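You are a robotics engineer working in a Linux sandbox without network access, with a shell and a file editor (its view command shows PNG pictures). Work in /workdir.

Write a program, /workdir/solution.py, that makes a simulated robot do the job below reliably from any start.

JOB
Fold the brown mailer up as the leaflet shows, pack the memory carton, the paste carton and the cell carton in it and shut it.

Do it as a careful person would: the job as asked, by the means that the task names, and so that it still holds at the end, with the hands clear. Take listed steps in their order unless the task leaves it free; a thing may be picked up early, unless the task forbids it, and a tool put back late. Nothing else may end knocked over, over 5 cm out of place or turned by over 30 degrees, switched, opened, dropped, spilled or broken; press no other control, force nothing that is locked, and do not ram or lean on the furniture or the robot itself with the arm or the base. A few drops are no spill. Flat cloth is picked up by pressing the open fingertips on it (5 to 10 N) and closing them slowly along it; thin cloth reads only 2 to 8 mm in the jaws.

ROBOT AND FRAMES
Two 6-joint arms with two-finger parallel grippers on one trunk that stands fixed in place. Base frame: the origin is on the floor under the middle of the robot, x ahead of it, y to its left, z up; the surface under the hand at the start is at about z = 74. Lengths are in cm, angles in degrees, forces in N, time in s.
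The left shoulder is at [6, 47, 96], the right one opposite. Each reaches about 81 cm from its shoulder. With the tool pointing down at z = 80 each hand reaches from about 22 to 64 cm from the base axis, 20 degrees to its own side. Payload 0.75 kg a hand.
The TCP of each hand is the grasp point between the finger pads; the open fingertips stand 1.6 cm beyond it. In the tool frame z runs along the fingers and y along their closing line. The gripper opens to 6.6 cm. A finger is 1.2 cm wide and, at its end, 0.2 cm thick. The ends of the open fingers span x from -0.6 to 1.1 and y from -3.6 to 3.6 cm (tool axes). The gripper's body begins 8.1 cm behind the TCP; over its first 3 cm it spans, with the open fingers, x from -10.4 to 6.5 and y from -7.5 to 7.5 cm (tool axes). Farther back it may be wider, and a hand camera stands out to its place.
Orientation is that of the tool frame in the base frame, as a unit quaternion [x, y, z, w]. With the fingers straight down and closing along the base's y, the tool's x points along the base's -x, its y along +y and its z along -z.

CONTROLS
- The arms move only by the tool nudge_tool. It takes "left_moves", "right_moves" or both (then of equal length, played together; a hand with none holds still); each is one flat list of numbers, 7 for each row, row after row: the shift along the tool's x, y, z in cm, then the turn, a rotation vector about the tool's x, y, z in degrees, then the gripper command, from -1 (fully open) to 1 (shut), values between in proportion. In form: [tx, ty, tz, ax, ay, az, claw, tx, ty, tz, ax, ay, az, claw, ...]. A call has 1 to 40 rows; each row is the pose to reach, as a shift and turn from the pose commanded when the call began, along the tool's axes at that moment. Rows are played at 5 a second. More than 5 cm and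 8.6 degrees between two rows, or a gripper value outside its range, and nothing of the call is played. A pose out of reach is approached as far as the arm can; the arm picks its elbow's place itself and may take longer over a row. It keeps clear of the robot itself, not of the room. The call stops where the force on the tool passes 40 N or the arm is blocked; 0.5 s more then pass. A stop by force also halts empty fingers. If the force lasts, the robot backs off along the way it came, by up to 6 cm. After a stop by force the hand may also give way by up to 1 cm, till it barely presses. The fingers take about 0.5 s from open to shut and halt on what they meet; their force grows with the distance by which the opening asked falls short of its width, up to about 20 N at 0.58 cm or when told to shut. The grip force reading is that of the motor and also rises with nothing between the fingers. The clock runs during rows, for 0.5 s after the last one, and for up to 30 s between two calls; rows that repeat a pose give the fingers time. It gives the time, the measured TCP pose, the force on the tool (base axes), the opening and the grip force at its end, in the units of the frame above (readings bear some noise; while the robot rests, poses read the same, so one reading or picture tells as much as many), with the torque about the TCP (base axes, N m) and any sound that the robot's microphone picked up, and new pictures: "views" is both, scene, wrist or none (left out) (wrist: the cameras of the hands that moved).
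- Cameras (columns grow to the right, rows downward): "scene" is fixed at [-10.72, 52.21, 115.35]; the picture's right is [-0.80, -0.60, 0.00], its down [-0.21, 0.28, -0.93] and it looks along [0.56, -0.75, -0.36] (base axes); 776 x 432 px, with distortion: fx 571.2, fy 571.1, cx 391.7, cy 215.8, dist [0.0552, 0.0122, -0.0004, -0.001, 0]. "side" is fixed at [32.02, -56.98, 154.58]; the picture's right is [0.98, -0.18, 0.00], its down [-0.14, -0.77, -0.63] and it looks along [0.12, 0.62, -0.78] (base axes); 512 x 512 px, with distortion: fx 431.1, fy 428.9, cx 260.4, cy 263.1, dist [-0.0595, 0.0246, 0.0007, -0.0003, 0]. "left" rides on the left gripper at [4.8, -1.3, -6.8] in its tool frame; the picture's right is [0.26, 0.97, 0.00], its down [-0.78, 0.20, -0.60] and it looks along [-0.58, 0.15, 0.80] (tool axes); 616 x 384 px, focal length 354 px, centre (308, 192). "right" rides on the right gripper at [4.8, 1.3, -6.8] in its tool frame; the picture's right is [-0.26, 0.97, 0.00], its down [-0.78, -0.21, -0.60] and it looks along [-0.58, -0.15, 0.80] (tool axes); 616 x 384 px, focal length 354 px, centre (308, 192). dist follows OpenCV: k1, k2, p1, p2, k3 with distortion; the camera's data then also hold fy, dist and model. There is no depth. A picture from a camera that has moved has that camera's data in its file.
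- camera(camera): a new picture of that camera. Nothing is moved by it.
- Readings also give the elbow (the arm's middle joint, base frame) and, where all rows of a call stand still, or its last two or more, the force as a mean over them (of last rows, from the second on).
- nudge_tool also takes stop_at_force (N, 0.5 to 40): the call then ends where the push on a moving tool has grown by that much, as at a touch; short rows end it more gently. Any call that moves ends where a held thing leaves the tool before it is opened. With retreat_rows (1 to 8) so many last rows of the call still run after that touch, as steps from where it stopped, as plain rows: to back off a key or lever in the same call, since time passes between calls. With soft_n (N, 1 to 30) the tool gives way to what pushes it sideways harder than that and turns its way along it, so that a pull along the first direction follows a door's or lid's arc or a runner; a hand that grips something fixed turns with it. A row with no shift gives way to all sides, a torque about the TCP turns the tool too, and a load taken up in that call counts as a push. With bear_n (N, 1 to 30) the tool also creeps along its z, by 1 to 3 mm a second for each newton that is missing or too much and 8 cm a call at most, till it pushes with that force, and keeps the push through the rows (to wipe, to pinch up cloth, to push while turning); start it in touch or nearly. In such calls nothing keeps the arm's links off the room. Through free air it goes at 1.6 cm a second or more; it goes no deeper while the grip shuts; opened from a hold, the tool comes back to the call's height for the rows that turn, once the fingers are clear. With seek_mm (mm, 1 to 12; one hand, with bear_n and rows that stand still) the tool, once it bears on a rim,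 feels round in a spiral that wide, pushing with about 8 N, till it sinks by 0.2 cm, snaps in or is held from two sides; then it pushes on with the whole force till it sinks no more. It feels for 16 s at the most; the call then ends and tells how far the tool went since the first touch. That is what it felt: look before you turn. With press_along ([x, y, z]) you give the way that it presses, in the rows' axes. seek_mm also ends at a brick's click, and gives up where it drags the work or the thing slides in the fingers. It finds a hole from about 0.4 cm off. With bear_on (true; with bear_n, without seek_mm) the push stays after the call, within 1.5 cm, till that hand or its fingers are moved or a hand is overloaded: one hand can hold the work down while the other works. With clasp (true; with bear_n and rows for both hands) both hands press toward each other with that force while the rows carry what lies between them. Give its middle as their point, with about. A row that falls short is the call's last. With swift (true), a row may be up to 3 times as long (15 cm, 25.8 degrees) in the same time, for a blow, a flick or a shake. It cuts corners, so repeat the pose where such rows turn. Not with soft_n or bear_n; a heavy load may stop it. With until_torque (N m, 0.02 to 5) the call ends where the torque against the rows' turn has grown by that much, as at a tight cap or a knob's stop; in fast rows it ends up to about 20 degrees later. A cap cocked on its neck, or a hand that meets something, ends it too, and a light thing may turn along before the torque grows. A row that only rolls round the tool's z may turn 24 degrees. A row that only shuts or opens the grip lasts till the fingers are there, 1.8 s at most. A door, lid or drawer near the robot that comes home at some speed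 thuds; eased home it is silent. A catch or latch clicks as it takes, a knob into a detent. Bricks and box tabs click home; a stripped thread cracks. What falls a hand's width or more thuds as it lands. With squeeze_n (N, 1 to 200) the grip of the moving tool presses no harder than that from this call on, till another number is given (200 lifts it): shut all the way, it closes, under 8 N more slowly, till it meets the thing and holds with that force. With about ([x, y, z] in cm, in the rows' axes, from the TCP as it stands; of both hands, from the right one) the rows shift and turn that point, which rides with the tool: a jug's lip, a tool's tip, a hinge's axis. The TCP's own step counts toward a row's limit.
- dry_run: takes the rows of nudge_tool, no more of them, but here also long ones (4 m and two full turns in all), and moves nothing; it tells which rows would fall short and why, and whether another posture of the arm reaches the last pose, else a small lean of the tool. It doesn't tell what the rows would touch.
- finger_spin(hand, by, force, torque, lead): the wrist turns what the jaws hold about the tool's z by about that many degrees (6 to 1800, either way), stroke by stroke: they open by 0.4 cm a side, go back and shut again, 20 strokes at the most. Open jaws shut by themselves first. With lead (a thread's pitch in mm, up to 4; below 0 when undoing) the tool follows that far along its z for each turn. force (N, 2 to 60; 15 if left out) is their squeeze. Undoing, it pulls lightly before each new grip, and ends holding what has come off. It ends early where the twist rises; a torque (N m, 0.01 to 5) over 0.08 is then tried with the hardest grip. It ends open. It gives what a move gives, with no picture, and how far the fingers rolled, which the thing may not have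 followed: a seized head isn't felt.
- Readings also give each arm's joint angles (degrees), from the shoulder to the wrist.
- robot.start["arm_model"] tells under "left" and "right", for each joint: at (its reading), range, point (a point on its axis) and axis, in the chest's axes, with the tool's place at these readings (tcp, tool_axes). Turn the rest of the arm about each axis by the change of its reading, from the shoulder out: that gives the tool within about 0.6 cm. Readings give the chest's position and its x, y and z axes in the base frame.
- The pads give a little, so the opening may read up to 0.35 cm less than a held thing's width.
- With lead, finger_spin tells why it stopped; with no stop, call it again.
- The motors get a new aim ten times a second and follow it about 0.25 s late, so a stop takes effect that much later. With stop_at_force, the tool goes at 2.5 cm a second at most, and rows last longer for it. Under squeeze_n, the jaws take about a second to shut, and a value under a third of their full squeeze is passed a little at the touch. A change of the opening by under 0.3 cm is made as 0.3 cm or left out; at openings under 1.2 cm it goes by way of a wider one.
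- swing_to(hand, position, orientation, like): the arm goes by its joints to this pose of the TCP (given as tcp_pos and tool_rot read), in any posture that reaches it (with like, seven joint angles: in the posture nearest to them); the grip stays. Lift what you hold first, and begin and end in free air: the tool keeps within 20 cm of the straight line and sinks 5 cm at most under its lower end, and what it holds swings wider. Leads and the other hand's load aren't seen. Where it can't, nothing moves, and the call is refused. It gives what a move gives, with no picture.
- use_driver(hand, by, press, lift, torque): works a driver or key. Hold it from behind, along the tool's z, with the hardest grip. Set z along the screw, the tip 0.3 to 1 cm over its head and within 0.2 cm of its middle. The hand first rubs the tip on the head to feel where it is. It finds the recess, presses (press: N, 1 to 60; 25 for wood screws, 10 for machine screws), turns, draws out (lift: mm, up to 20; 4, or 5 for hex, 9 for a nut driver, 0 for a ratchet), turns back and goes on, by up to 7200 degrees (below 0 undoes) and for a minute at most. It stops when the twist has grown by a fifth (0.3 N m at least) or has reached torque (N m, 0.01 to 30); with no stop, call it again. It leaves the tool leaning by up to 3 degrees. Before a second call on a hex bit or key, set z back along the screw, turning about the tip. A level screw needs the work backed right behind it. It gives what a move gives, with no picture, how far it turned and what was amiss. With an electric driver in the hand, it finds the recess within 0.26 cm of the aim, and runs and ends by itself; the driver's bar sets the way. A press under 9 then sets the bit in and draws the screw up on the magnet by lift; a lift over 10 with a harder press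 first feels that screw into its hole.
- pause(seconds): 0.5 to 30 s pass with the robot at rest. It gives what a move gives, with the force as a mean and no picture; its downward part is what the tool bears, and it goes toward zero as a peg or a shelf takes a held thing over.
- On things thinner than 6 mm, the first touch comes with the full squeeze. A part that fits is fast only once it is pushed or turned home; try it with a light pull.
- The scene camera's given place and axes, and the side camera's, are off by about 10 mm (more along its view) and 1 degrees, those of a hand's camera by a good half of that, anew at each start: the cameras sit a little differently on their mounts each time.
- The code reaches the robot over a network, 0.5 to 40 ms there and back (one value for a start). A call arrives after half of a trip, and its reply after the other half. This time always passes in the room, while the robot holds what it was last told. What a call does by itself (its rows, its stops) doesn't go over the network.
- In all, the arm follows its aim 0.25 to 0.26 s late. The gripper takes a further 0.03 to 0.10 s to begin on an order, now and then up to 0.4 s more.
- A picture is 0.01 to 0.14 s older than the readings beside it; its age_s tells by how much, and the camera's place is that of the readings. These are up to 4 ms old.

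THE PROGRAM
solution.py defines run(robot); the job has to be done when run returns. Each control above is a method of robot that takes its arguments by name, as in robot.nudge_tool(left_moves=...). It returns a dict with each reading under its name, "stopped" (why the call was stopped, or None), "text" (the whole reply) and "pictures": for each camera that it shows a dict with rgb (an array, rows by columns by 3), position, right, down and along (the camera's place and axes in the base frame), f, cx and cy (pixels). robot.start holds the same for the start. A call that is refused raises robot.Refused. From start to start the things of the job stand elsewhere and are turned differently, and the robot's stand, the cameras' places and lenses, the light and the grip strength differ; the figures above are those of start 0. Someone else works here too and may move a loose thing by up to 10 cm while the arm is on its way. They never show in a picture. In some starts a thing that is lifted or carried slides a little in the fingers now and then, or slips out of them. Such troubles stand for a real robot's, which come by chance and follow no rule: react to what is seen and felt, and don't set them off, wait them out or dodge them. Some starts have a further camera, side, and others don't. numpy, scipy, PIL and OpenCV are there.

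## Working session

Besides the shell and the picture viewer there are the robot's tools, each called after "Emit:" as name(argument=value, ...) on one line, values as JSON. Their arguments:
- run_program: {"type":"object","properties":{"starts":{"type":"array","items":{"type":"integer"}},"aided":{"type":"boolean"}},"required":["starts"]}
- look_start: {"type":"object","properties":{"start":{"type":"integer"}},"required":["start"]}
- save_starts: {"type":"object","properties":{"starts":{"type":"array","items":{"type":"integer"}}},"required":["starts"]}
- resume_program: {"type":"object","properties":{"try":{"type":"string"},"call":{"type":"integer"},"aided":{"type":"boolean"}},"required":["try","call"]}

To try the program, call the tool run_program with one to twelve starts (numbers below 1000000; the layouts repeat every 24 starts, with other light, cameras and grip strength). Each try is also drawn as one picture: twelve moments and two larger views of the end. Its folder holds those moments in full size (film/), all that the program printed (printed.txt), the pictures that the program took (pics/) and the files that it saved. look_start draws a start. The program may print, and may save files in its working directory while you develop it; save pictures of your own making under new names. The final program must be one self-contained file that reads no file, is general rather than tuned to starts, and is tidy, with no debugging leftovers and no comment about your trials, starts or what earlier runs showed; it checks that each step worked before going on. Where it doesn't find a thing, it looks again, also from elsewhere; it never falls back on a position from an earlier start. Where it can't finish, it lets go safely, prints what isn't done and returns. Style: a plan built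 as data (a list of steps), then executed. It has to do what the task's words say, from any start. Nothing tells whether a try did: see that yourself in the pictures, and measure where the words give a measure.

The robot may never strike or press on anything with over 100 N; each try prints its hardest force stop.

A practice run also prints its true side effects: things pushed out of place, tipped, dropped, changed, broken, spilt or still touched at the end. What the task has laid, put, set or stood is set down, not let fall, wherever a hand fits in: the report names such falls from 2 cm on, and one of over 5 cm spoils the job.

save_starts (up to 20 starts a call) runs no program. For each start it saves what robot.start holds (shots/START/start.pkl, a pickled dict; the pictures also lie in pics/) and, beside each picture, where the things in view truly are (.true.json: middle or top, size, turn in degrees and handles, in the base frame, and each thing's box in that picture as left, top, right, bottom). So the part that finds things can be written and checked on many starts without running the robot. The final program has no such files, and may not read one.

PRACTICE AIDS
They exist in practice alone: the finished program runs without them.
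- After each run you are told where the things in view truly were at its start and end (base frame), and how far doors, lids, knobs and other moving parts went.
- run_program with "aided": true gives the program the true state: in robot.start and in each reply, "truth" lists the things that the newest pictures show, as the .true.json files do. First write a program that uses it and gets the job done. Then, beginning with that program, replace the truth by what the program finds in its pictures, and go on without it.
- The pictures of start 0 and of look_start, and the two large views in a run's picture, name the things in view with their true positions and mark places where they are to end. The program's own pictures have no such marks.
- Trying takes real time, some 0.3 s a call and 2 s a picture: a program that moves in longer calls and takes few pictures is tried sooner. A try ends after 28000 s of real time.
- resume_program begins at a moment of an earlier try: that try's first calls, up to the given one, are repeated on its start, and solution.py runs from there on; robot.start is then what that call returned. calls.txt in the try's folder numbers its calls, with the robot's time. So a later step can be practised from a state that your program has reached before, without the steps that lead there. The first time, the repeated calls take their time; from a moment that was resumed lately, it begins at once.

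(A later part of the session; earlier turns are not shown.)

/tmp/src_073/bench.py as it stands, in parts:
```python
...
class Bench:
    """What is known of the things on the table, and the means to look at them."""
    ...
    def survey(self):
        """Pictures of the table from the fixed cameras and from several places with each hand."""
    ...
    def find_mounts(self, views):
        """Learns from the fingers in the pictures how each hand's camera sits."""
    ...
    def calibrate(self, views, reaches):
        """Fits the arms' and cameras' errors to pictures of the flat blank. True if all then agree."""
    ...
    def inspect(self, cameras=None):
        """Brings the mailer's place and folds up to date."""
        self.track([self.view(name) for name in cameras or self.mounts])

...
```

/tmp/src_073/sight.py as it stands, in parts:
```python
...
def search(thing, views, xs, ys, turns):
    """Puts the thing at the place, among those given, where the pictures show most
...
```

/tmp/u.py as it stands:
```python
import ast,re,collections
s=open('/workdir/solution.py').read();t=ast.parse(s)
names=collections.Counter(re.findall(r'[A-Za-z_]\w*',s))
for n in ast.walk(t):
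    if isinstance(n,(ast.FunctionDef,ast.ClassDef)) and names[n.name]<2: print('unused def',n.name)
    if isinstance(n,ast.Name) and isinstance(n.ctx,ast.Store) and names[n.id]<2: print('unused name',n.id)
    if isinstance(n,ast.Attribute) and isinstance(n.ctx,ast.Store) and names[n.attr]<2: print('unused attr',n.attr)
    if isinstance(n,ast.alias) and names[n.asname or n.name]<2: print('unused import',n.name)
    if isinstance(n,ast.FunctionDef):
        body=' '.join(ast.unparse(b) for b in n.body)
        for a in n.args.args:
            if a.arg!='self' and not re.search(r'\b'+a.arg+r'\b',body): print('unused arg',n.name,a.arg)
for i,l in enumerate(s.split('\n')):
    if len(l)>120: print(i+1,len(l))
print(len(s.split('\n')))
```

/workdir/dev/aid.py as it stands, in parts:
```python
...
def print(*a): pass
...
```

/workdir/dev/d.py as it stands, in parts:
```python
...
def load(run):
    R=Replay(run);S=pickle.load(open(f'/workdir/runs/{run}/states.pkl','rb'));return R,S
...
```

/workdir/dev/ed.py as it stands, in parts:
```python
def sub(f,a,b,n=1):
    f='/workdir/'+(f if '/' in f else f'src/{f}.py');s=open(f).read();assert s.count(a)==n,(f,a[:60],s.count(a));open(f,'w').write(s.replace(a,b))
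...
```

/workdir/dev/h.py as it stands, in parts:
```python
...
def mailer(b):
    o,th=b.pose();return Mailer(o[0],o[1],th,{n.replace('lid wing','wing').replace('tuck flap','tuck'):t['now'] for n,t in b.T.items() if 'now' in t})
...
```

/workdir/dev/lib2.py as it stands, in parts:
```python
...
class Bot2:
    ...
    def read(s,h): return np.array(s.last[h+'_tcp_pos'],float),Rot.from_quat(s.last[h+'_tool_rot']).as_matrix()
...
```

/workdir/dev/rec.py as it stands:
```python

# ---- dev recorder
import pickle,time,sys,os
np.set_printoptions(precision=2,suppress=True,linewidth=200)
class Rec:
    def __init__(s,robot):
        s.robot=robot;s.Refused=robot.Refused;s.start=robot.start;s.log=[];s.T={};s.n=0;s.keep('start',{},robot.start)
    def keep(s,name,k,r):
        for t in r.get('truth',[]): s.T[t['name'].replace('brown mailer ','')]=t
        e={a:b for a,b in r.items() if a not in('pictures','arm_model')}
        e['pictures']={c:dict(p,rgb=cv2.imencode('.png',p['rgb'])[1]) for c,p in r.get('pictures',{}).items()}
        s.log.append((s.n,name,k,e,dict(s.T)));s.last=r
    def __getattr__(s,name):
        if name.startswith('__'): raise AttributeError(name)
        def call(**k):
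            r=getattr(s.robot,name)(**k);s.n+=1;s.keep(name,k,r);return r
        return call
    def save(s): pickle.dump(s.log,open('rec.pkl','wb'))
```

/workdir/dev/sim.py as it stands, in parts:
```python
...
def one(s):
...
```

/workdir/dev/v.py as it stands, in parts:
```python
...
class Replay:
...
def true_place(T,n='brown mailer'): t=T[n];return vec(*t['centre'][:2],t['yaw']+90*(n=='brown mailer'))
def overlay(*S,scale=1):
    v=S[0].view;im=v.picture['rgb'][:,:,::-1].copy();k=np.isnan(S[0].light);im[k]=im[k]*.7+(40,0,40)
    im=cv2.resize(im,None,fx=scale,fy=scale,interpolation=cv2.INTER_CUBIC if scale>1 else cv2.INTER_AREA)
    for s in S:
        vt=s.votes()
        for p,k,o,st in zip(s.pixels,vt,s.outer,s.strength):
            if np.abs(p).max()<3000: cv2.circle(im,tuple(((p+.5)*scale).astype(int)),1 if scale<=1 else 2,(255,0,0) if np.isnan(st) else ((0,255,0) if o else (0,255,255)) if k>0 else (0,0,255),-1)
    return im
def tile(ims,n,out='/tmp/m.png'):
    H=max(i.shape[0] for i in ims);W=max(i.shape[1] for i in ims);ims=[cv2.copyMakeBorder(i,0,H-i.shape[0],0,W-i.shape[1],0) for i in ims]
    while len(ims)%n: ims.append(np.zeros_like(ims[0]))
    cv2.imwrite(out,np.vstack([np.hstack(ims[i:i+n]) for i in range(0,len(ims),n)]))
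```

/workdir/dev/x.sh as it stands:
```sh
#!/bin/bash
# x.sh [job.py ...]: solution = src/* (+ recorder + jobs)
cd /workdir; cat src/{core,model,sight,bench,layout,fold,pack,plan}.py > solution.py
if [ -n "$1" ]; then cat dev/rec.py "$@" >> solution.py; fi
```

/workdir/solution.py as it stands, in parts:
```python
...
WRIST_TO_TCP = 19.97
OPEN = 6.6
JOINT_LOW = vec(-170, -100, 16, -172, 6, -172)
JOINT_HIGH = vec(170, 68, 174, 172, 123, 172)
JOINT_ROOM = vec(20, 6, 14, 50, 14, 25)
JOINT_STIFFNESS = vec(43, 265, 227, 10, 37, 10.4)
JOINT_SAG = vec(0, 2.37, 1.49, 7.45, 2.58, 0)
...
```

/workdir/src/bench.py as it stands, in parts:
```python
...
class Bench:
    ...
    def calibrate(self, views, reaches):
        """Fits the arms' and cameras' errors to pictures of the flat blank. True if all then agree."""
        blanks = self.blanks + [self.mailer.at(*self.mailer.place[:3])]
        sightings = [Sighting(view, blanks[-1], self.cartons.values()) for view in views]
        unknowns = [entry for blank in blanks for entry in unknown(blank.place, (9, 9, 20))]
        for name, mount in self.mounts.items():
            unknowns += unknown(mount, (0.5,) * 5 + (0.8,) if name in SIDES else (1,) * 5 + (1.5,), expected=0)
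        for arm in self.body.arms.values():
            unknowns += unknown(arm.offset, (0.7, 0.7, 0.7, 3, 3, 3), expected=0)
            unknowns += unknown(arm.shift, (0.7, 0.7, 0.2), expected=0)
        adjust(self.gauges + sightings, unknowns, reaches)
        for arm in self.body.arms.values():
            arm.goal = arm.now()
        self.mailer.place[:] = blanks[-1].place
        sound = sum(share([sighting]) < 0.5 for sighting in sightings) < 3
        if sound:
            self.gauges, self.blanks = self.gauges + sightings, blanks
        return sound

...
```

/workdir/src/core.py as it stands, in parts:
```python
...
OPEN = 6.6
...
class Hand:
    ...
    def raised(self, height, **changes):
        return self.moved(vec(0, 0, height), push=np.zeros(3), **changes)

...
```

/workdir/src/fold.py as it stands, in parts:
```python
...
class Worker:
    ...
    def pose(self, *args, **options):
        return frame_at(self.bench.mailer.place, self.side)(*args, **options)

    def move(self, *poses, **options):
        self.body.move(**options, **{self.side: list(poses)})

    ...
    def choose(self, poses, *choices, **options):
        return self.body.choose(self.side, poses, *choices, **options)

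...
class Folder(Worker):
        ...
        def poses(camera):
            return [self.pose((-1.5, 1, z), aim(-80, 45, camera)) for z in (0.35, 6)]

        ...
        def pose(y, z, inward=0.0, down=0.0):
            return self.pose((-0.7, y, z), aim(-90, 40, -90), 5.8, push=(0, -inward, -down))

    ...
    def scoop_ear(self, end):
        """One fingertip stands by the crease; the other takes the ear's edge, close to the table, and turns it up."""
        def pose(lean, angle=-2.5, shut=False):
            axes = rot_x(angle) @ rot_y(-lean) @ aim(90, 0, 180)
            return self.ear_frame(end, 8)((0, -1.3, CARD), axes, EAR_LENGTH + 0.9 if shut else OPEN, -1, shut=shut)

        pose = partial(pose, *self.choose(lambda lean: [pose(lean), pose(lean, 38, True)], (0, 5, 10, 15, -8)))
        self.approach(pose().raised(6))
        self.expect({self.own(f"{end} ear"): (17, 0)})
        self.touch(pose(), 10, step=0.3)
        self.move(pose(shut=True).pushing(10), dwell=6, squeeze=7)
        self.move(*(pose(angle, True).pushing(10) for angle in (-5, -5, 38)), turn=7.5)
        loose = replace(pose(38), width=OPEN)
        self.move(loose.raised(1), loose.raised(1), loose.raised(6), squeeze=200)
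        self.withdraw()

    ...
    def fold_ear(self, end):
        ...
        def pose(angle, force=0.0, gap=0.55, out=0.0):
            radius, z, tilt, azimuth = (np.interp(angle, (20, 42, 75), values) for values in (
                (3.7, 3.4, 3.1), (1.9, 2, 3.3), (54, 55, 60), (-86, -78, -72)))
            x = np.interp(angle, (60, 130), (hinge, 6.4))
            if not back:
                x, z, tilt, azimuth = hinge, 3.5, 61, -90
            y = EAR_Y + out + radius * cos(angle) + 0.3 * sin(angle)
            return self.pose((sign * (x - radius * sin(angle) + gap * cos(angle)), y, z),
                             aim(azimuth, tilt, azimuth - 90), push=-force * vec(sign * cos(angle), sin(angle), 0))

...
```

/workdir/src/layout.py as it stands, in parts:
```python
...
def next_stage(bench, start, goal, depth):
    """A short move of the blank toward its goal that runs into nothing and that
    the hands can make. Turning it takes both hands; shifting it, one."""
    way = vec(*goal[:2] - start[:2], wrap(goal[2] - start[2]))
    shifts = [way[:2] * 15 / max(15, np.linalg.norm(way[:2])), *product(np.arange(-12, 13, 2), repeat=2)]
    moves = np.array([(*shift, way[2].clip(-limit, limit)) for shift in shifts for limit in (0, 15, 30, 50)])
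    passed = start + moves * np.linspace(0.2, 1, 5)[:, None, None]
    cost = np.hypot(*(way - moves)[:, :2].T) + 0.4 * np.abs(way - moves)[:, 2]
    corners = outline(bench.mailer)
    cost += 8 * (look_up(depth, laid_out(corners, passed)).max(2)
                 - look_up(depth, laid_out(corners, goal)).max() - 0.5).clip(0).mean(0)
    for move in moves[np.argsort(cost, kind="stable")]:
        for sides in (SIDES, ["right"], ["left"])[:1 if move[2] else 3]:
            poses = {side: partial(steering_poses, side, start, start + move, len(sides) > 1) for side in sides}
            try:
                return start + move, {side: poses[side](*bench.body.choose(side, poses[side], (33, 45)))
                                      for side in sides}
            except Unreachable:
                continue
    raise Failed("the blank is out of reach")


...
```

```bash
cd /workdir; export OMP_NUM_THREADS=1; cat > /tmp/c1.py <<'E'
exec(open('/workdir/dev/v.py').read())
R=Replay(sys.argv[1]);B=Bench(R);views=B.survey();B.find_mounts(views)
print(B.mounts)
search(B.mailer, views, np.arange(24, 68, 2), np.arange(-48, 20, 2), np.arange(0, 360, 10));print(B.mailer.place,true_place(R.T))
_sh=share;SS=[]
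def share(s): SS.extend(s);v=_sh(s);print(round(v,2),end=' ');return v
print(B.calibrate(views,(6, 5, 4, 3, 2, 1.5, 1, 0.7, 0.5, 0.4)));print(B.mailer.place,B.mounts,[(a.offset,a.shift) for a in B.body.arms.values()])
tile([overlay(s,scale=.5) for s in SS],4)
E
python3 /tmp/c1.py 076_start203
```

```text
{'scene': array([0., 0., 0., 0., 0., 0.]), 'right': array([-0.18, -0.13,  0.24, -0.05,  0.45,  0.26]), 'left': array([-0.35, -0.11, -0.17,  0.25, -0.05, -0.08]), 'side': array([0., 0., 0., 0., 0., 0.])}
[ 48. -26. 300.   0.   0.   0.] [ 45.  -25.1 -63. ]
0.97 0.96 0.33 0.33 0.33 0.97 0.5 0.93 0.94 0.91 0.94 0.92 0.95 0.86 0.95 0.92 False
[ 44.4  -25.23 296.85   0.     0.     0.  ] {'scene': array([-0.73, -0.31,  0.6 , -0.79, -0.75,  0.99]), 'right': array([-0.04, -0.  ,  0.22, -0.07,  0.47,  0.23]), 'left': array([-0.56, -0.23, -0.31,  0.27, -0.08, -0.06]), 'side': array([0., 0., 0., 0., 0., 0.])} [(array([ 0.3 , -0.07, -0.19, -1.34,  3.06,  2.41]), array([-0.13, -0.57, -0.12])), (array([ 0.19, -0.05,  0.38, -1.14,  1.85, -0.39]), array([ 0.39,  0.12, -0.03]))]
```

View /tmp/m.png

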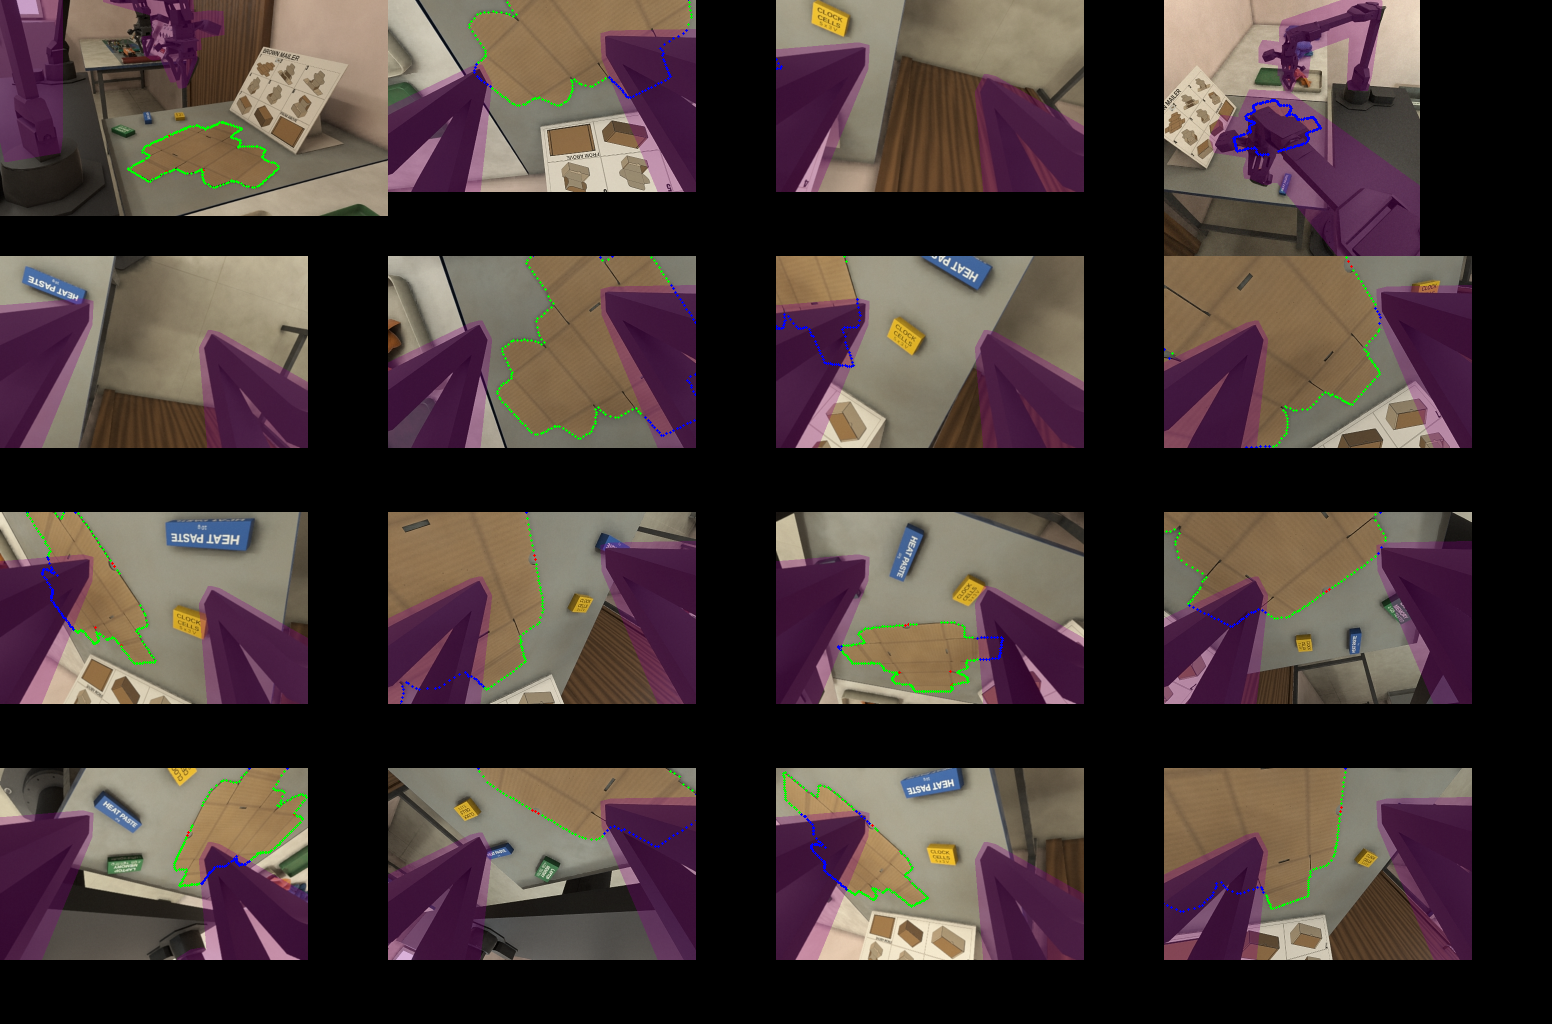

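```bash
cd /workdir; export OMP_NUM_THREADS=1; cat > /tmp/c2.py <<'E'
exec(open('/workdir/dev/v.py').read())
for run in sorted(glob.glob('/workdir/runs/07[2456]_*')):
    try: S=pickle.load(open(run+'/states.pkl','rb'))
    except Exception: continue
    s=list(S['states'].values())[-1]
    print(run[-3:],{k:v.round(1).tolist() for k,v in s['mounts'].items() if k in('side',)},end='; ')
E
python3 /tmp/c2.py
```

```text
149 {'side': [-1.0, 0.4, -0.1, 0.3, -0.2, 1.5]}; 154 {}; 155 {'side': [-0.9, -0.8, -0.4, -0.0, -0.0, 0.6]}; 157 {'side': [-0.4, -0.4, -0.2, -0.2, -0.5, 0.3]}; 161 {}; 164 {'side': [-0.5, 0.2, 1.0, -0.4, -0.4, 0.2]}; 166 {}; 167 {'side': [0.0, 0.0, 0.4, -0.1, -0.0, 0.6]}; 170 {'side': [-0.0, 0.0, -0.0, 0.1, -0.3, 0.6]}; 171 {'side': [0.1, -0.1, -0.3, 0.1, -0.4, 1.5]}; 172 {'side': [-0.5, 0.4, -0.4, -0.6, -0.4, -0.5]}; 174 {'side': [-0.7, 0.3, 0.5, -0.1, -0.3, 1.4]}; 180 {'side': [-0.2, 0.5, -0.2, -0.1, -0.2, 0.1]}; 186 {'side': [-0.6, 0.2, 0.3, 0.2, 0.4, 0.6]}; 187 {'side': [-0.0, 0.3, 0.1, -0.2, 0.3, 0.4]}; 189 {'side': [-0.4, 0.4, -0.3, 0.6, -0.3, 0.9]}; 192 {'side': [-0.0, -0.0, 0.3, -0.1, -0.5, 0.7]}; 193 {'side': [-0.2, 0.4, -0.0, -0.2, -0.2, 1.7]}; 195 {'side': [-1.0, 0.2, -0.6, 0.0, 0.1, 2.1]}; 196 {'side': [-0.5, 0.2, 0.2, 0.2, -0.4, 1.0]}; 197 {'side': [-0.2, -0.2, 0.3, 0.0, -0.1, 0.2]}; 198 {'side': [0.0, 0.7, 0.2, 0.1, -0.2, 0.0]}; 200 {'side': [-0.4, 0.5, 0.5, 0.1, -0.2, 0.3]}; 202 {'side': [-0.1, 0.8, -0.1, 0.6, -0.2, 0.7]}; 206 {'side': [-0.2, -0.1, -0.1, 0.3, 0.1, 1.0]}; 209 {'side': [-0.2, 1.0, 0.1, -0.5, -0.1, -0.3]}; 201 {'side': [-0.3, -0.8, 0.4, -0.3, -0.0, 0.2]}; 203 {'side': [0.5, 0.4, -0.1, 0.3, -0.3, 0.4]}; 204 {'side': [0.2, -0.2, -0.3, -0.1, -0.3, 0.3]}; 205 {'side': [-0.0, 0.0, 0.7, -0.4, -0.1, 0.2]}; 207 {'side': [0.2, 0.4, 0.3,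 -0.1, 0.2, -0.1]}; 208 {'side': [-0.5, 0.1, -0.1, -0.7, -0.6, 1.2]}; 210 {'side': [-0.3, -0.1, -0.0, 0.5, -0.4, 0.1]}; 211 {'side': [0.2, 0.0, 0.4, -0.9, 0.4, 0.8]}; 
```

```bash
cd /workdir; export OMP_NUM_THREADS=1; python3 - <<'E'
exec(open('dev/ed.py').read())
import inspect;print(inspect.signature(sub))
E
cat dev/ed.py; cat dev/sim.py | head -80
```

```text
(f, a, b, n=1)
def sub(f,a,b,n=1):
    f='/workdir/'+(f if '/' in f else f'src/{f}.py');s=open(f).read();assert s.count(a)==n,(f,a[:60],s.count(a));open(f,'w').write(s.replace(a,b))
def cut(f,a,z,b):
    "replace from a up to (not including) z"
    f='/workdir/'+(f if '/' in f else f'src/{f}.py');s=open(f).read();assert s.count(a)==1,(f,a[:60],s.count(a));i=s.index(a);j=s.index(z,i+1) if z else len(s);open(f,'w').write(s[:i]+b+s[j:])
# kinematic dry run of the whole plan: python3 dev/sim.py [-v] starts...
exec(open('/workdir/dev/v.py').read())
_c=open('/workdir/dev/clear.py').read();exec(_c[:_c.index('def pdist')])
from scipy.spatial import cKDTree
import inspect as _i,io,contextlib
D=pickle.load(open('/tmp/D.pkl','rb'));VERB='-v' in sys.argv;D.update({f'r{k}':(*v,0) for k,v in pickle.load(open('/tmp/SV.pkl','rb')).items()})
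def where(): return '/'.join(f.function for f in _i.stack(0)[::-1] if f.filename in('fold','pack','plan') and f.function not in('achieve','move','<lambda>','act','hold','swing','press'))
def one(s):
    B,V,T=D[s];B.lost=set();B.viewpoints=list(VIEWPOINTS);Body.anchor=lambda b,h:0
    for a in B.body.arms.values(): a.anchored=True
    for v in V:
        if not hasattr(v,'cover'): v.cover=np.where(v.masked,0,np.inf)
    B.holder=None;B.body.carrying=False;B.locked=set();B.barred=set();B.laid=set();B.outcomes=[{}];B.table,B.tables=bare_tables(V,B.mailer,B.cartons.values());B.flat_place=flat_place(B)
    B.blanks=B.blanks[:1] or [B.mailer.at(*B.mailer.place[:3])];B.clutter=hindrance(B)>0;out=[];st=dict(rows=0,calls=0,looks=0);seen=set()
    def warn(*a):
        k=(where(),a[0],a[1] if isinstance(a[1],str) else 0)
        if k not in seen: seen.add(k);out.append(f'[{k[0]} '+' '.join(map(str,a))+']')
    def send(b,plan,opt):
        st['rows']+=len(plan)+2.5;st['calls']+=1;free=any(f.function=='swing' for f in _i.stack(0))
        pts=np.vstack([B.mailer.gather('rim'),B.mailer.gather('spread')]);pts=pts[pts[:,2]>74.6]
        names=np.array([n for n in B.mailer.frames()])
        for row in plan[::-2]:
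            H={h:row[h][2] if h in row else b[h].goal for h in SIDES}
            if VERB:
                G={h:gparts(h,H[h]) for h in H};d=cKDTree(np.vstack(list(G['left'].values()))).query(np.vstack(list(G['right'].values())),distance_upper_bound=4)[0].min()
                if d<2.3: warn('ARMS',round(d,1))
            for h in row:
                e=b[h].ease([H[h]])
                if e<0: warn('ease',h,round(e,2))
                if VERB and free and len(pts):
                    d=cKDTree(pts).query(np.vstack(list(G[h].values())))[0].min()
                    if d<.8: warn('near',h,round(d,1))
                if 'Packer' not in where() and not any(k in where() for k in('pack','carry','slide')):
                    c=clearance([H[h]],np.vstack([c.gather('rim') for n,c in B.cartons.items() if not B.mailer.holds(c)]+[np.zeros((1,3))]))
                    if c<.7: warn('carton',h,round(c,1))
        for h,(t,a,g) in plan[-1].items(): b[h].command=b[h].read=(t,a);b[h].goal=g;b[h].width=g.width
        if 'roll_side' in where(): b.clicks+=1
    Body.send=send;Body.wait=lambda b,t:st.update(rows=st['rows']+5*t)
    Bench.view=lambda b,n:st.update(looks=st['looks']+1);Bench.track=lambda b,v:(b.folds.update(b.outcomes[0]),b.__dict__.update(outcomes=[{}]));Bench.look_at_carton=Bench.look_at_load=lambda b,n,h:b.view(h)
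    Bench.calibrate=lambda b,*a:b.blanks.append(0) or True
    def logged(name):
        f=ORIG[name]
        def g(w,n,*a):
            if not VERB or 1: out.append(f"{w.side[0]}{name}:{n[0]}{a[0]}"+(f'>{a[1].round().astype(int).tolist()}' if len(a)>1 else ''))
            return f(w,n,*a)
        setattr(Packer,name,g)
    for n in ORIG: logged(n)
    t0=time.time();B.stand_by(*SIDES);o=io.StringIO()
    with contextlib.redirect_stdout(o):
        for step in make_plan(B):
            if not achieve(B,step): out.append('FAILED '+step.what);break
    out=list(dict.fromkeys(out))
    return f"{s} {B.flat_place[:2]} {st['rows']/5:.0f}s {st['calls']}c {st['looks']}p cpu{time.time()-t0:.0f} "+' '.join(out).replace(', ',',')+' '+' | '.join(dict.fromkeys(o.getvalue().splitlines()))
ORIG={n:getattr(Packer,n) for n in('carry','slide','pack')}
from multiprocessing import Pool
S=[a if a[0]=='r' else int(a) for a in sys.argv[1:] if a!='-v'] or [k for k in D if isinstance(k,str)]+[s for s in range(24) if s not in(0,3,7,9,20,22,1,5,10,11,13,15,21)]
with Pool(min(len(S),os.cpu_count())) as P:
    for r in P.imap(one,S): print(r,flush=True)
```

```bash
cd /workdir; export OMP_NUM_THREADS=1; cp -r src /tmp/src_076; python3 - <<'E'
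exec(open('dev/ed.py').read())
sub('fold',"x, z, tilt, azimuth = hinge, 3.5, 61, -90","x, radius, z, tilt, azimuth = hinge, np.interp(angle, (42, 75), (2.8, 3.1)), 3.5, 61, -90")
sub('fold',"""        loose = replace(pose(38), width=OPEN)
        self.move(loose.raised(1), loose.raised(1), loose.raised(6), squeeze=200)
""","""        eased, loose = pose(38, True).raised(0.5, shut=False), pose(38)
        self.move(eased, eased, loose.raised(1), loose.raised(1), loose.raised(6), squeeze=200)
""")
sub('layout',"""            try:
                return start + move, {side: poses[side](*bench.body.choose(side, poses[side], (33, 45)))
                                      for side in sides}
""","""            leans = (33, 45) if len(sides) > 1 else (45, 33)
            try:
                return start + move, {side: poses[side](*bench.body.choose(side, poses[side], leans)) for side in sides}
""")
sub('layout',"""the hands can make. Turning it takes both hands; shifting it, one.\"\"\"""","""the hands can make. Turning it takes both hands; shifting it, one, which leans more so as not to dig in.\"\"\"""")
sub('bench',"""        sound = sum(share([sighting]) < 0.5 for sighting in sightings) < 3
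""","""        shares = [share([sighting]) for sighting in sightings if np.isfinite(sighting.strength).sum() > 10]
        sound = len(shares) > 6 and np.sort(shares)[2] >= 0.5
""")
E
dev/x.sh; python3 /tmp/u.py; python3 /tmp/c1.py 076_start203 | sed -n 3p; timeout 560 python3 dev/sim.py -v 18 r109 r15 r21 | cut -c1-700
```

```text
unused def __getitem__
unused def __call__
2228
0.97 0.96 0.97 0.93 0.94 0.91 0.94 0.92 0.95 0.86 0.95 0.92 True
18 [ 38.5 -11. ] 879s 348c 223p cpu97 rslide:c30>[52,-9,105] rcarry:m(15,0)>[65,-32,65] rcarry:p(25,0)>[64,-40,-10] rcarry:c(15,0)>[59,-46,245] rpack:m(15,0) rcarry:p(0,0)>[62,-39,-10] rpack:p(15,0) rpack:c(15,0) [shut_lid/release/let_go/loosen ARMS 2.2] [shut_lid/push_lid/view_profile near right 0.2] 
r109 [ 41. -10.] 840s 332c 196p cpu75 rcarry:m(15,180)>[68,-38,170] rcarry:p(45,0)>[71,-27,49] lcarry:c(45,180)>[64,6,133] rpack:m(15,180) rcarry:p(45,0)>[66,-28,49] rpack:p(15,0) lcarry:c(45,180)>[38,6,193] rpack:c(15,180) [shut_lid/release/let_go/loosen ARMS 2.2] [shut_lid/push_lid/view_profile near right 0.2] 
r15 [ 41. -10.] 815s 317c 201p cpu82 rslide:m30>[48,-4,167] rcarry:m(15,180)>[59,-48,167] rcarry:p(15,0)>[32,-50,163] rcarry:c(15,0)>[42,-52,144] rpack:m(15,0) rpack:p(15,0) rpack:c(15,0) [shut_lid/release/let_go/loosen ARMS 2.2] [shut_lid/push_lid/view_profile near right 0.2] 
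r21 [ 36.5 -11. ] 858s 331c 207p cpu67 rcarry:m(15,180)>[26,-46,-53] lcarry:p(35,180)>[59,4,161] rcarry:c(45,0)>[60,-42,23] rpack:m(15,180) lcarry:p(35,180)>[36,6,181] [make_first/carry/leave ease left -0.03] rpack:p(15,180) rpack:c(15,0) [shut_lid/release/let_go/loosen ARMS 2.2] [shut_lid/push_lid/view_profile near right 0.2] 
```

```bash
cd /workdir; sed -n 1,95p src/layout.py; sed -n 112,169p src/model.py; grep -n "#" solution.py | grep -v "# ---" | cut -c1-140
```

```text
# ---------------------------------------------------------------- room on the table
# Maps are arrays over CELLS, the table's plane in steps of GRAIN.

GRAIN = 0.5
CELLS = np.stack(np.meshgrid(np.arange(8, 92, GRAIN), np.arange(-72, 44, GRAIN), TABLE, indexing="ij"), -1)[:, :, 0]

# Half the size of the strips about the mailer's floor in which the hands come down low.
HANDS_ROOM = np.array([(10, 28, 0), (13.5, 9, 0)])

# The fingers as three boxes in the tool's axes: half their width, their thickness, where they begin, their length.
FINGER_TIERS = ((1, 0.9, 0, 1.6), (1.7, 1.9, -2.5, 2.5), (3, 2.8, -8, 5.5))


def grown(area, margin):
    return cv2.distanceTransform((~area).astype(np.uint8), cv2.DIST_L2, 5) * GRAIN <= margin


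def covered(*outlines):
    """The cells within any of these convex outlines."""
    area = np.zeros(CELLS.shape[:2], np.uint8)
    for outline in outlines:
        corners = np.rint((outline - CELLS[0, 0])[:, 1::-1] / GRAIN).astype(np.int32)
        cv2.fillConvexPoly(area, cv2.convexHull(corners), 1)
    return area > 0


def footprint(thing):
    return covered(*(thing.faces[name].corners @ axes.T + shift for name, (axes, shift) in thing.frames().items()))


def from_above(view, taken, tops):
    """A picture laid on the table's plane: its colours, and how well it shows each cell."""
    (eye, axes), pixels = view.pose(), view.project(CELLS)
    layers = np.array([read_off(cv2.GaussianBlur(layer, (0, 0), 1.2), pixels) for layer in view.colours()])
    hidden = covered(*(eye + (top - eye) * (TABLE - eye[2]) / (top[:, 2:] - eye[2]) for top in tops))
    seen = np.isfinite(read_off(view.layer("light"), pixels)) & ((CELLS - eye) @ axes[:, 2] > 3)
    seen &= ~grown(taken | hidden, 1.8)
    return layers * vec(1, 2, 2)[:, None, None], seen * (eye[2] - TABLE) / np.linalg.norm(CELLS - eye, axis=2) ** 3


def straight_edge(plans, axis, start, way, band):
    """Where, from `start` on along x or y, a line first runs right across the band."""
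    steps = count = 0
    for layers, weight in plans:
        slope = np.gradient(layers, axis=axis + 1).clip(-0.1, 0.1)
        used = (weight > 0) & band & np.isfinite(slope[0])
        steps += np.linalg.norm(np.where(used, slope, 0).sum(2 - axis), axis=0)
        count += used.sum(1 - axis)
    beyond = (CELLS[..., axis].mean(1 - axis) - start) * way
    return start + way * (min(beyond[(beyond > 0) & (steps > 0.03 * (count + 20))], default=1) + GRAIN)


def even_cells(plans, seeds):
    """Where most pictures show the colour that they have at the seeds, and no edge."""
    even, total = np.zeros((2, *seeds.shape))
    for layers, weight in plans:
        if np.count_nonzero(weight[seeds]) > 60:
            layers = layers - np.median(layers[:, seeds & (weight > 0)], 1)[:, None, None]
            edge = np.linalg.norm(np.hypot(*np.gradient(layers, axis=(1, 2))), axis=0) > 0.035
            alike = (np.abs(layers[0]) < 0.5) & (np.hypot(*layers[1:]) < 0.16) & ~grown(edge, 0.5)
            even, total = even + weight * alike, total + weight
    return ~grown(even <= 0.7 * total, 0.5)


def joined(area, seeds):
    """The pieces of an area that hold some of the seeds."""
    pieces = cv2.connectedComponents(area.astype(np.uint8), connectivity=4)[1]
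    return area & (np.bincount(pieces[seeds], minlength=pieces.max() + 1) > 12)[pieces]


def bare_tables(views, mailer, cartons):
    """The free top of the table that the things lie on, and that of the table next to it."""
    tops = [carton.gather("corners") for carton in cartons]
    taken, x, y = footprint(mailer) | covered(*tops), CELLS[..., 0], CELLS[..., 1]
    plans, among = [from_above(view, taken, tops) for view in views], np.vstack([*tops, mailer.origin])
    low, high = among.min(0) + 1, among.max(0) - 1
    front = straight_edge(plans, 0, low[0], -1, (y > low[1] - 15) & (y < high[1]))
    right, left = (straight_edge(plans, 1, start, way, (x > front + 3) & (x < front + 33))
                   for start, way in ((low[1], -1), (high[1], 1)))
    within = (x > front) & (y > right) & (y < left)
    seeds = within & grown(taken, 6)
    table = within & (grown(joined(within & even_cells(plans, seeds), seeds), 1.2) | grown(taken, 3))
    seeds = (np.abs(y - right + 4) < 1.2) & (x > front + 8) & (x < front + 45)
    beside = joined(even_cells(plans, seeds), seeds) & (x > front + 2) & (y < right)
    return table, ~grown(~grown(table | grown(beside, 1.2), 2.5), 2.5)


def within_reach(side, radius):
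    return np.linalg.norm((CELLS - shoulder(side))[..., :2], axis=2) < radius


def look_up(area, points):
    index = np.rint((points[..., :2] - CELLS[0, 0, :2]) / GRAIN).astype(int).clip(0, np.array(area.shape) - 1)
    """Where the mailer lies, and how far each crease is folded (degrees)."""
    faces = {name: Face(panel[3], CARD, 0.7) for name, panel in PANELS.items()}

    def __init__(self, place, folds=()):
        super().__init__("mailer", place)
        self.folds = {**dict.fromkeys(PANELS, 0.0), **dict(folds)}

    def at(self, *place):
        return Mailer(place, self.folds)

    def folded(self, folds):
        return Mailer(self.place, {**self.folds, **folds})

    def become(self, other):
        self.place[:] = other.place
        self.folds.update(other.folds)

    def holds(self, thing):
        corners = (thing.gather("corners") - self.origin) @ self.axes
        return (np.abs(corners) < (WALL_X + 0.5, SIDE_Y, WALL_HEIGHT)).all()

    def frames(self):
        """For each panel, axes and shift that take points of the flat blank to where it has them."""
        frames = {"floor": (self.axes, self.origin)}
        for name, (parent, crease, out, _) in PANELS.items():
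            if parent:
                axes, shift = frames[parent]
                hinge = vec(*crease, CARD / 2)
                fold = rot_x(out[1] * self.folds[name]) if out[1] else rot_y(-out[0] * self.folds[name])
                frames[name] = axes @ fold, shift + axes @ (hinge - fold @ hinge)
        return frames


# ---------------------------------------------------------------- the cartons

CARTONS = {"memory": vec(8.2, 4.2, 1.6), "paste": vec(9.0, 2.6, 1.8), "cell": vec(5.2, 3.6, 1.6)}


class Carton(Thing):
    """A small box; its frame lies under its middle, with x along its length."""

    def __init__(self, name, place):
        super().__init__(name, place)
        self.shape(CARTONS[name])

    def shape(self, size):
        """Takes the length, width and height that it has as it lies."""
        self.size, self.faces, self.sides = size, {}, {}
        self.halo = np.array([(size / 2 + (2, 2, 0)) * (i, j, 1) for i, j in product((-1, 0, 1), repeat=2) if i or j])
        for k, sign in product(range(3), (1, -1)):
            axes = np.roll(np.eye(3), 2 - k, 1) * (1, sign, sign)
            a, b, depth = np.abs(self.size @ axes) / 2
            self.faces[k, sign] = Face(mirrored([(-a, b), (a, b)]), 0, 0.35)
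            self.sides[k, sign] = axes, axes[:, 2] * depth + vec(0, 0, self.size[2] / 2)

    def frames(self):
        own, origin = self.axes, self.origin
        return {name: (own @ axes, origin + own @ shift) for name, (axes, shift) in self.sides.items()}
110:# Balls (x, y, z, radius) about the TCP that have to stay off the robot's base,
111:# the base's front edge (x, z), and the gripper's corners that may meet the table.
460:# The mailer's frame lies on the table under the middle of its floor: x points to the
461:# lid, y to the left. All outlines are those of the flat blank.
630:# How much a pixel is like a thing, from log(red / green) and log(green / blue):
631:# the least of some linear measures, about 0 on the table and 1 on the thing.
637:# In the tool's axes: a finger's edges (y from its pad) and the gripper's boxes.
907:# Where the mailer's floor lies best for both arms.
910:# Poses of a left hand about that place: its tip and its aim.
915:# Shifts of the survey's poses, for looking again from elsewhere.
1116:# Maps are arrays over CELLS, the table's plane in steps of GRAIN.
1121:# Half the size of the strips about the mailer's floor in which the hands come down low.
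1124:# The fingers as three boxes in the tool's axes: half their width, their thickness, where they begin, their length.
1385:# Folded card springs back, so each crease is bent well past its place and kept there a while.
1760:# Where each carton lies in the box, clear of the lid's tuck and wings: x, y, and
1761:# by how much the hand leans off the side wall. The longest is put against the back wall.
1767:# Ways past the standing lid: places in the mailer's frame, each with a least height.
```

```bash
cd /workdir; python3 - <<'E'
exec(open('dev/ed.py').read())
sub('core',"OPEN = 6.6\nJOINT_LOW","OPEN = 6.6\n\n# For each joint: its limits and the room wanted from them, its stiffness (N m a radian),\n# and how far it trails its aim under the arm's weight and by friction.\nJOINT_LOW")
E
dev/x.sh; python3 /tmp/u.py; python3 -c "
import ast;ast.parse(open('/workdir/solution.py').read())"; grep -c "pickle\|truth\|open(" solution.py; cp solution.py /tmp/solution_077.py; cp -r src /tmp/src_077
```

```text
unused def __getitem__
unused def __call__
2231
1
```

Emit:
run_program(starts=[216,217,219,221,223,226,227,232,234,237])

```text
start 216: the program ran to its end; ended at 1195 s after 640 calls; force stops 0; side effects: none; picture: runs/077_start216/film.png
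truly, at the start (base frame, cm): brown mailer middle [33.9, -15.0, 74.1], turned -105.0 degrees; memory carton middle [50.4, 12.8, 74.8], turned 21.0 degrees; brown mailer inside top [34.2, -15.1, 74.3], turned -105.0 degrees; paste carton middle [37.6, 14.4, 74.9], turned -171.0 degrees; cell carton middle [57.0, -0.1, 74.8], turned 2.0 degrees; brown mailer back wall middle [41.9, -17.2, 74.1], turned to -0.0 degrees (shut 90.0, open 0.0); brown mailer right back ear middle [38.9, -27.5, 74.1], turned to 0.0 degrees (shut 90.0, open 0.0); brown mailer right outer wall middle [30.7, -26.6, 74.1], turned to -0.0 degrees (shut 90.0, open 0.0); brown mailer lid middle [49.7, -19.3, 74.1], turned to -0.0 degrees (shut 90.0, open 0.0); brown mailer right wall top middle [29.8, -29.9, 74.1], turned to -0.0 degrees (shut 90.0, open 0.0); brown mailer front wall middle [25.9, -12.8, 74.1], turned to 0.0 degrees (shut 90.0, open 0.0); brown mailer right lid wing middle [47.1, -29.0, 74.1], turned to 0.0 degrees (shut 90.0, open 0.0); brown mailer left back ear middle [44.6, -6.8, 74.1], turned to 0.0 degrees (shut 90.0, open 0.0); brown mailer right front ear middle [23.2, -23.2, 74.1], turned to -0.0 degrees (shut 90.0, open 0.0); brown mailer left outer wall middle [37.0, -3.4, 74.1], turned to -0.0 degrees (shut 90.0, open 0.0); brown mailer right inner wall middle [28.9, -33.2, 74.1], turned to -0.0 degrees (shut 90.0, open 0.0)
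truly, at the end (base frame, cm): brown mailer right wall top middle [42.2, -18.9, 80.5], turned to 81.7 degrees (shut 90.0, open 0.0); brown mailer left wall top middle [42.3, -1.9, 80.5], turned to 82.7 degrees (shut 90.0, open 0.0); brown mailer right outer wall middle [42.2, -19.3, 77.3], turned to 89.6 degrees (shut 90.0, open 0.0); brown mailer right inner wall middle [42.2, -18.6, 77.5], turned to 97.6 degrees (shut 90.0, open 0.0); brown mailer right lid wing middle [42.3, -18.0, 77.9], turned to 94.4 degrees (shut 90.0, open 0.0); brown mailer left outer wall middle [42.3, -1.6, 77.3], turned to 89.6 degrees (shut 90.0, open 0.0); brown mailer left inner wall middle [42.3, -2.3, 77.5], turned to 96.6 degrees (shut 90.0, open 0.0); brown mailer left lid wing middle [42.4, -3.0, 77.9], turned to 95.6 degrees (shut 90.0, open 0.0); brown mailer lid middle [42.2, -10.4, 80.2], turned to 91.5 degrees (shut 90.0, open 0.0); brown mailer front wall middle [37.0, -10.4, 77.3], turned to 89.3 degrees (shut 90.0, open 0.0); brown mailer tuck flap middle [37.3, -10.4, 77.2], turned to 88.1 degrees (shut 90.0, open 0.0); brown mailer back wall middle [47.3, -10.5, 77.3], turned to 91.1 degrees (shut 90.0, open 0.0); washing basket middle [40.0, -64.0, 75.7], turned -90.0 degrees; screen cloth middle [44.0, -66.5, 76.4], its own corners [[37.0, -57.5, 74.5], [35.1, -64.0, 74.5], [51.7, -70.8, 77.8], [50.3, -61.3, 76.7]], 29% lying open
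truly, parts that move: brown mailer back wall turns from 90 (shut) to 0 (open) degrees: -0 at the start, -0.1 to 92.7 on the way, 91.1 at the end; brown mailer right back ear turns from 90 (shut) to 0 (open) degrees: 0 at the start, -21 to 151.3 on the way, 89.4 at the end; brown mailer right outer wall turns from 90 (shut) to 0 (open) degrees: -0 at the start, -0 to 90.4 on the way, 89.6 at the end; brown mailer lid turns from 90 (shut) to 0 (open) degrees: -0 at the start, -5.5 to 91.5 on the way, 91.5 at the end; brown mailer right wall top turns from 90 (shut) to 0 (open) degrees: -0 at the start, -0 to 97.5 on the way, 81.7 at the end; brown mailer front wall turns from 90 (shut) to 0 (open) degrees: 0 at the start, 0 to 139.2 on the way, 89.3 at the end; brown mailer right lid wing turns from 90 (shut) to 0 (open) degrees: 0 at the start, -0.2 to 159.6 on the way, 94.4 at the end; brown mailer left back ear turns from 90 (shut) to 0 (open) degrees: 0 at the start, -19.7 to 154.3 on the way, 89.5 at the end
Trouble with 'move the cartons out of the way': the memory carton isn't between the fingers.
Trouble with 'move the cartons out of the way': the memory carton has been moved.
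The mailer is folded, packed and shut.

start 217: the program ran to its end; ended at 1118 s after 576 calls; force stops 0; side effects: none; picture: runs/077_start217/film.png
truly, at the start (base frame, cm): brown mailer middle [43.4, -10.5, 74.1], turned -129.0 degrees; memory carton middle [35.7, 13.8, 74.8], turned 108.0 degrees; brown mailer inside top [43.7, -10.8, 74.3], turned -129.0 degrees; paste carton middle [42.3, 14.1, 74.9], turned -86.0 degrees; cell carton middle [62.2, 12.4, 74.8], turned -88.0 degrees; brown mailer right front ear middle [30.2, -13.7, 74.1], turned to -0.0 degrees (shut 90.0, open 0.0); brown mailer right outer wall middle [35.7, -19.8, 74.1], turned to -0.0 degrees (shut 90.0, open 0.0); brown mailer front wall middle [37.0, -5.3, 74.1], turned to 0.0 degrees (shut 90.0, open 0.0); brown mailer right wall top middle [33.5, -22.5, 74.1], turned to -0.0 degrees (shut 90.0, open 0.0); brown mailer right inner wall middle [31.4, -25.1, 74.1], turned to -0.0 degrees (shut 90.0, open 0.0); brown mailer right back ear middle [42.8, -24.0, 74.1], turned to 0.0 degrees (shut 90.0, open 0.0); brown mailer back wall middle [49.8, -15.8, 74.1], turned to -0.0 degrees (shut 90.0, open 0.0); brown mailer left front ear middle [43.9, 2.9, 74.1], turned to -0.0 degrees (shut 90.0, open 0.0); brown mailer left outer wall middle [51.0, -1.3, 74.1], turned to -0.0 degrees (shut 90.0, open 0.0); brown mailer right lid wing middle [49.7, -28.7, 74.1], turned to 0.0 degrees (shut 90.0, open 0.0); brown mailer left back ear middle [56.5, -7.4, 74.1], turned to 0.0 degrees (shut 90.0, open 0.0)
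truly, at the end (base frame, cm): brown mailer right wall top middle [40.8, -18.4, 80.5], turned to 83.7 degrees (shut 90.0, open 0.0); brown mailer left wall top middle [41.0, -1.4, 80.5], turned to 83.7 degrees (shut 90.0, open 0.0); brown mailer right outer wall middle [40.8, -18.7, 77.3], turned to 89.6 degrees (shut 90.0, open 0.0); brown mailer right inner wall middle [40.8, -18.0, 77.5], turned to 95.6 degrees (shut 90.0, open 0.0); brown mailer left outer wall middle [41.0, -1.0, 77.3], turned to 89.6 degrees (shut 90.0, open 0.0); brown mailer right lid wing middle [40.9, -17.4, 77.9], turned to 94.8 degrees (shut 90.0, open 0.0); brown mailer left inner wall middle [41.0, -1.8, 77.5], turned to 95.6 degrees (shut 90.0, open 0.0); brown mailer left lid wing middle [41.2, -2.4, 77.9], turned to 94.1 degrees (shut 90.0, open 0.0); brown mailer lid middle [40.9, -9.9, 80.2], turned to 91.5 degrees (shut 90.0, open 0.0); brown mailer front wall middle [35.7, -9.8, 77.3], turned to 89.3 degrees (shut 90.0, open 0.0); brown mailer tuck flap middle [36.0, -9.8, 77.2], turned to 88.1 degrees (shut 90.0, open 0.0); brown mailer back wall middle [46.0, -10.0, 77.3], turned to 91.1 degrees (shut 90.0, open 0.0); washing basket middle [45.0, -64.0, 75.7], turned -90.0 degrees; screen cloth middle [49.0, -66.5, 76.4], its own corners [[41.9, -57.5, 74.5], [40.0, -64.0, 74.5], [56.7, -70.8, 77.8], [55.2, -61.3, 76.7]], 29% lying open
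truly, parts that move: brown mailer right front ear turns from 90 (shut) to 0 (open) degrees: -0 at the start, -17.7 to 154.2 on the way, 89.4 at the end; brown mailer right outer wall turns from 90 (shut) to 0 (open) degrees: -0 at the start, -0 to 90.4 on the way, 89.6 at the end; brown mailer front wall turns from 90 (shut) to 0 (open) degrees: 0 at the start, 0 to 143.8 on the way, 89.3 at the end; brown mailer right wall top turns from 90 (shut) to 0 (open) degrees: -0 at the start, -0 to 98 on the way, 83.7 at the end; brown mailer right inner wall turns from 90 (shut) to 0 (open) degrees: -0 at the start, -0 to 113.7 on the way, 95.6 at the end; brown mailer right back ear turns from 90 (shut) to 0 (open) degrees: 0 at the start, -23.1 to 155.4 on the way, 89.4 at the end; brown mailer back wall turns from 90 (shut) to 0 (open) degrees: -0 at the start, -0.1 to 92.7 on the way, 91.1 at the end; brown mailer left front ear turns from 90 (shut) to 0 (open) degrees: -0 at the start, -15.8 to 163 on the way, 90 at the end
The mailer is folded, packed and shut.

start 219: the program ran to its end; ended at 1330 s after 762 calls; force stops 0; side effects: none; picture: runs/077_start219/film.png
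truly, at the start (base frame, cm): brown mailer middle [41.8, -16.0, 74.1], turned 123.0 degrees; memory carton middle [35.2, 18.8, 74.8], turned -90.0 degrees; brown mailer inside top [41.4, -16.2, 74.3], turned 123.0 degrees; paste carton middle [58.5, 9.2, 74.9], turned -135.0 degrees; cell carton middle [46.0, 19.9, 74.8], turned -157.0 degrees; brown mailer back wall middle [34.8, -20.5, 74.1], turned to -0.0 degrees (shut 90.0, open 0.0); brown mailer left back ear middle [40.7, -29.5, 74.1], turned to 0.0 degrees (shut 90.0, open 0.0); brown mailer left outer wall middle [48.2, -26.1, 74.1], turned to -0.0 degrees (shut 90.0, open 0.0); brown mailer lid middle [27.9, -24.9, 74.1], turned to -0.0 degrees (shut 90.0, open 0.0); brown mailer front wall middle [48.7, -11.5, 74.1], turned to 0.0 degrees (shut 90.0, open 0.0); brown mailer left wall top middle [50.1, -29.0, 74.1], turned to -0.0 degrees (shut 90.0, open 0.0); brown mailer left lid wing middle [33.3, -33.3, 74.1], turned to 0.0 degrees (shut 90.0, open 0.0); brown mailer right back ear middle [29.1, -11.4, 74.1], turned to 0.0 degrees (shut 90.0, open 0.0); brown mailer left front ear middle [54.4, -20.6, 74.1], turned to -0.0 degrees (shut 90.0, open 0.0); brown mailer right outer wall middle [35.3, -5.9, 74.1], turned to -0.0 degrees (shut 90.0, open 0.0); brown mailer left inner wall middle [52.0, -31.9, 74.1], turned to -0.0 degrees (shut 90.0, open 0.0)
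truly, at the end (base frame, cm): brown mailer left wall top middle [42.1, -1.2, 80.5], turned to 81.7 degrees (shut 90.0, open 0.0); brown mailer right wall top middle [41.7, -18.2, 80.5], turned to 82.7 degrees (shut 90.0, open 0.0); brown mailer left outer wall middle [42.1, -0.9, 77.3], turned to 89.6 degrees (shut 90.0, open 0.0); brown mailer right outer wall middle [41.7, -18.6, 77.3], turned to 89.6 degrees (shut 90.0, open 0.0); brown mailer left inner wall middle [42.1, -1.6, 77.5], turned to 97.5 degrees (shut 90.0, open 0.0); brown mailer left lid wing middle [42.2, -2.2, 77.9], turned to 94.4 degrees (shut 90.0, open 0.0); brown mailer right inner wall middle [41.7, -17.9, 77.5], turned to 96.6 degrees (shut 90.0, open 0.0); brown mailer right lid wing middle [41.9, -17.3, 77.9], turned to 93.8 degrees (shut 90.0, open 0.0); brown mailer lid middle [41.9, -9.7, 80.2], turned to 91.5 degrees (shut 90.0, open 0.0); brown mailer front wall middle [36.7, -9.6, 77.3], turned to 89.2 degrees (shut 90.0, open 0.0); brown mailer tuck flap middle [37.0, -9.6, 77.2], turned to 88.1 degrees (shut 90.0, open 0.0); brown mailer back wall middle [47.0, -9.8, 77.3], turned to 91.1 degrees (shut 90.0, open 0.0); washing basket middle [40.0, -59.0, 75.7], turned -90.0 degrees; screen cloth middle [44.0, -61.5, 76.4], its own corners [[36.9, -52.5, 74.5], [35.0, -59.0, 74.5], [51.7, -65.8, 77.8], [50.2, -56.3, 76.7]], 29% lying open; cloth tray middle [63.5, -62.0, 75.2], turned -90.0 degrees
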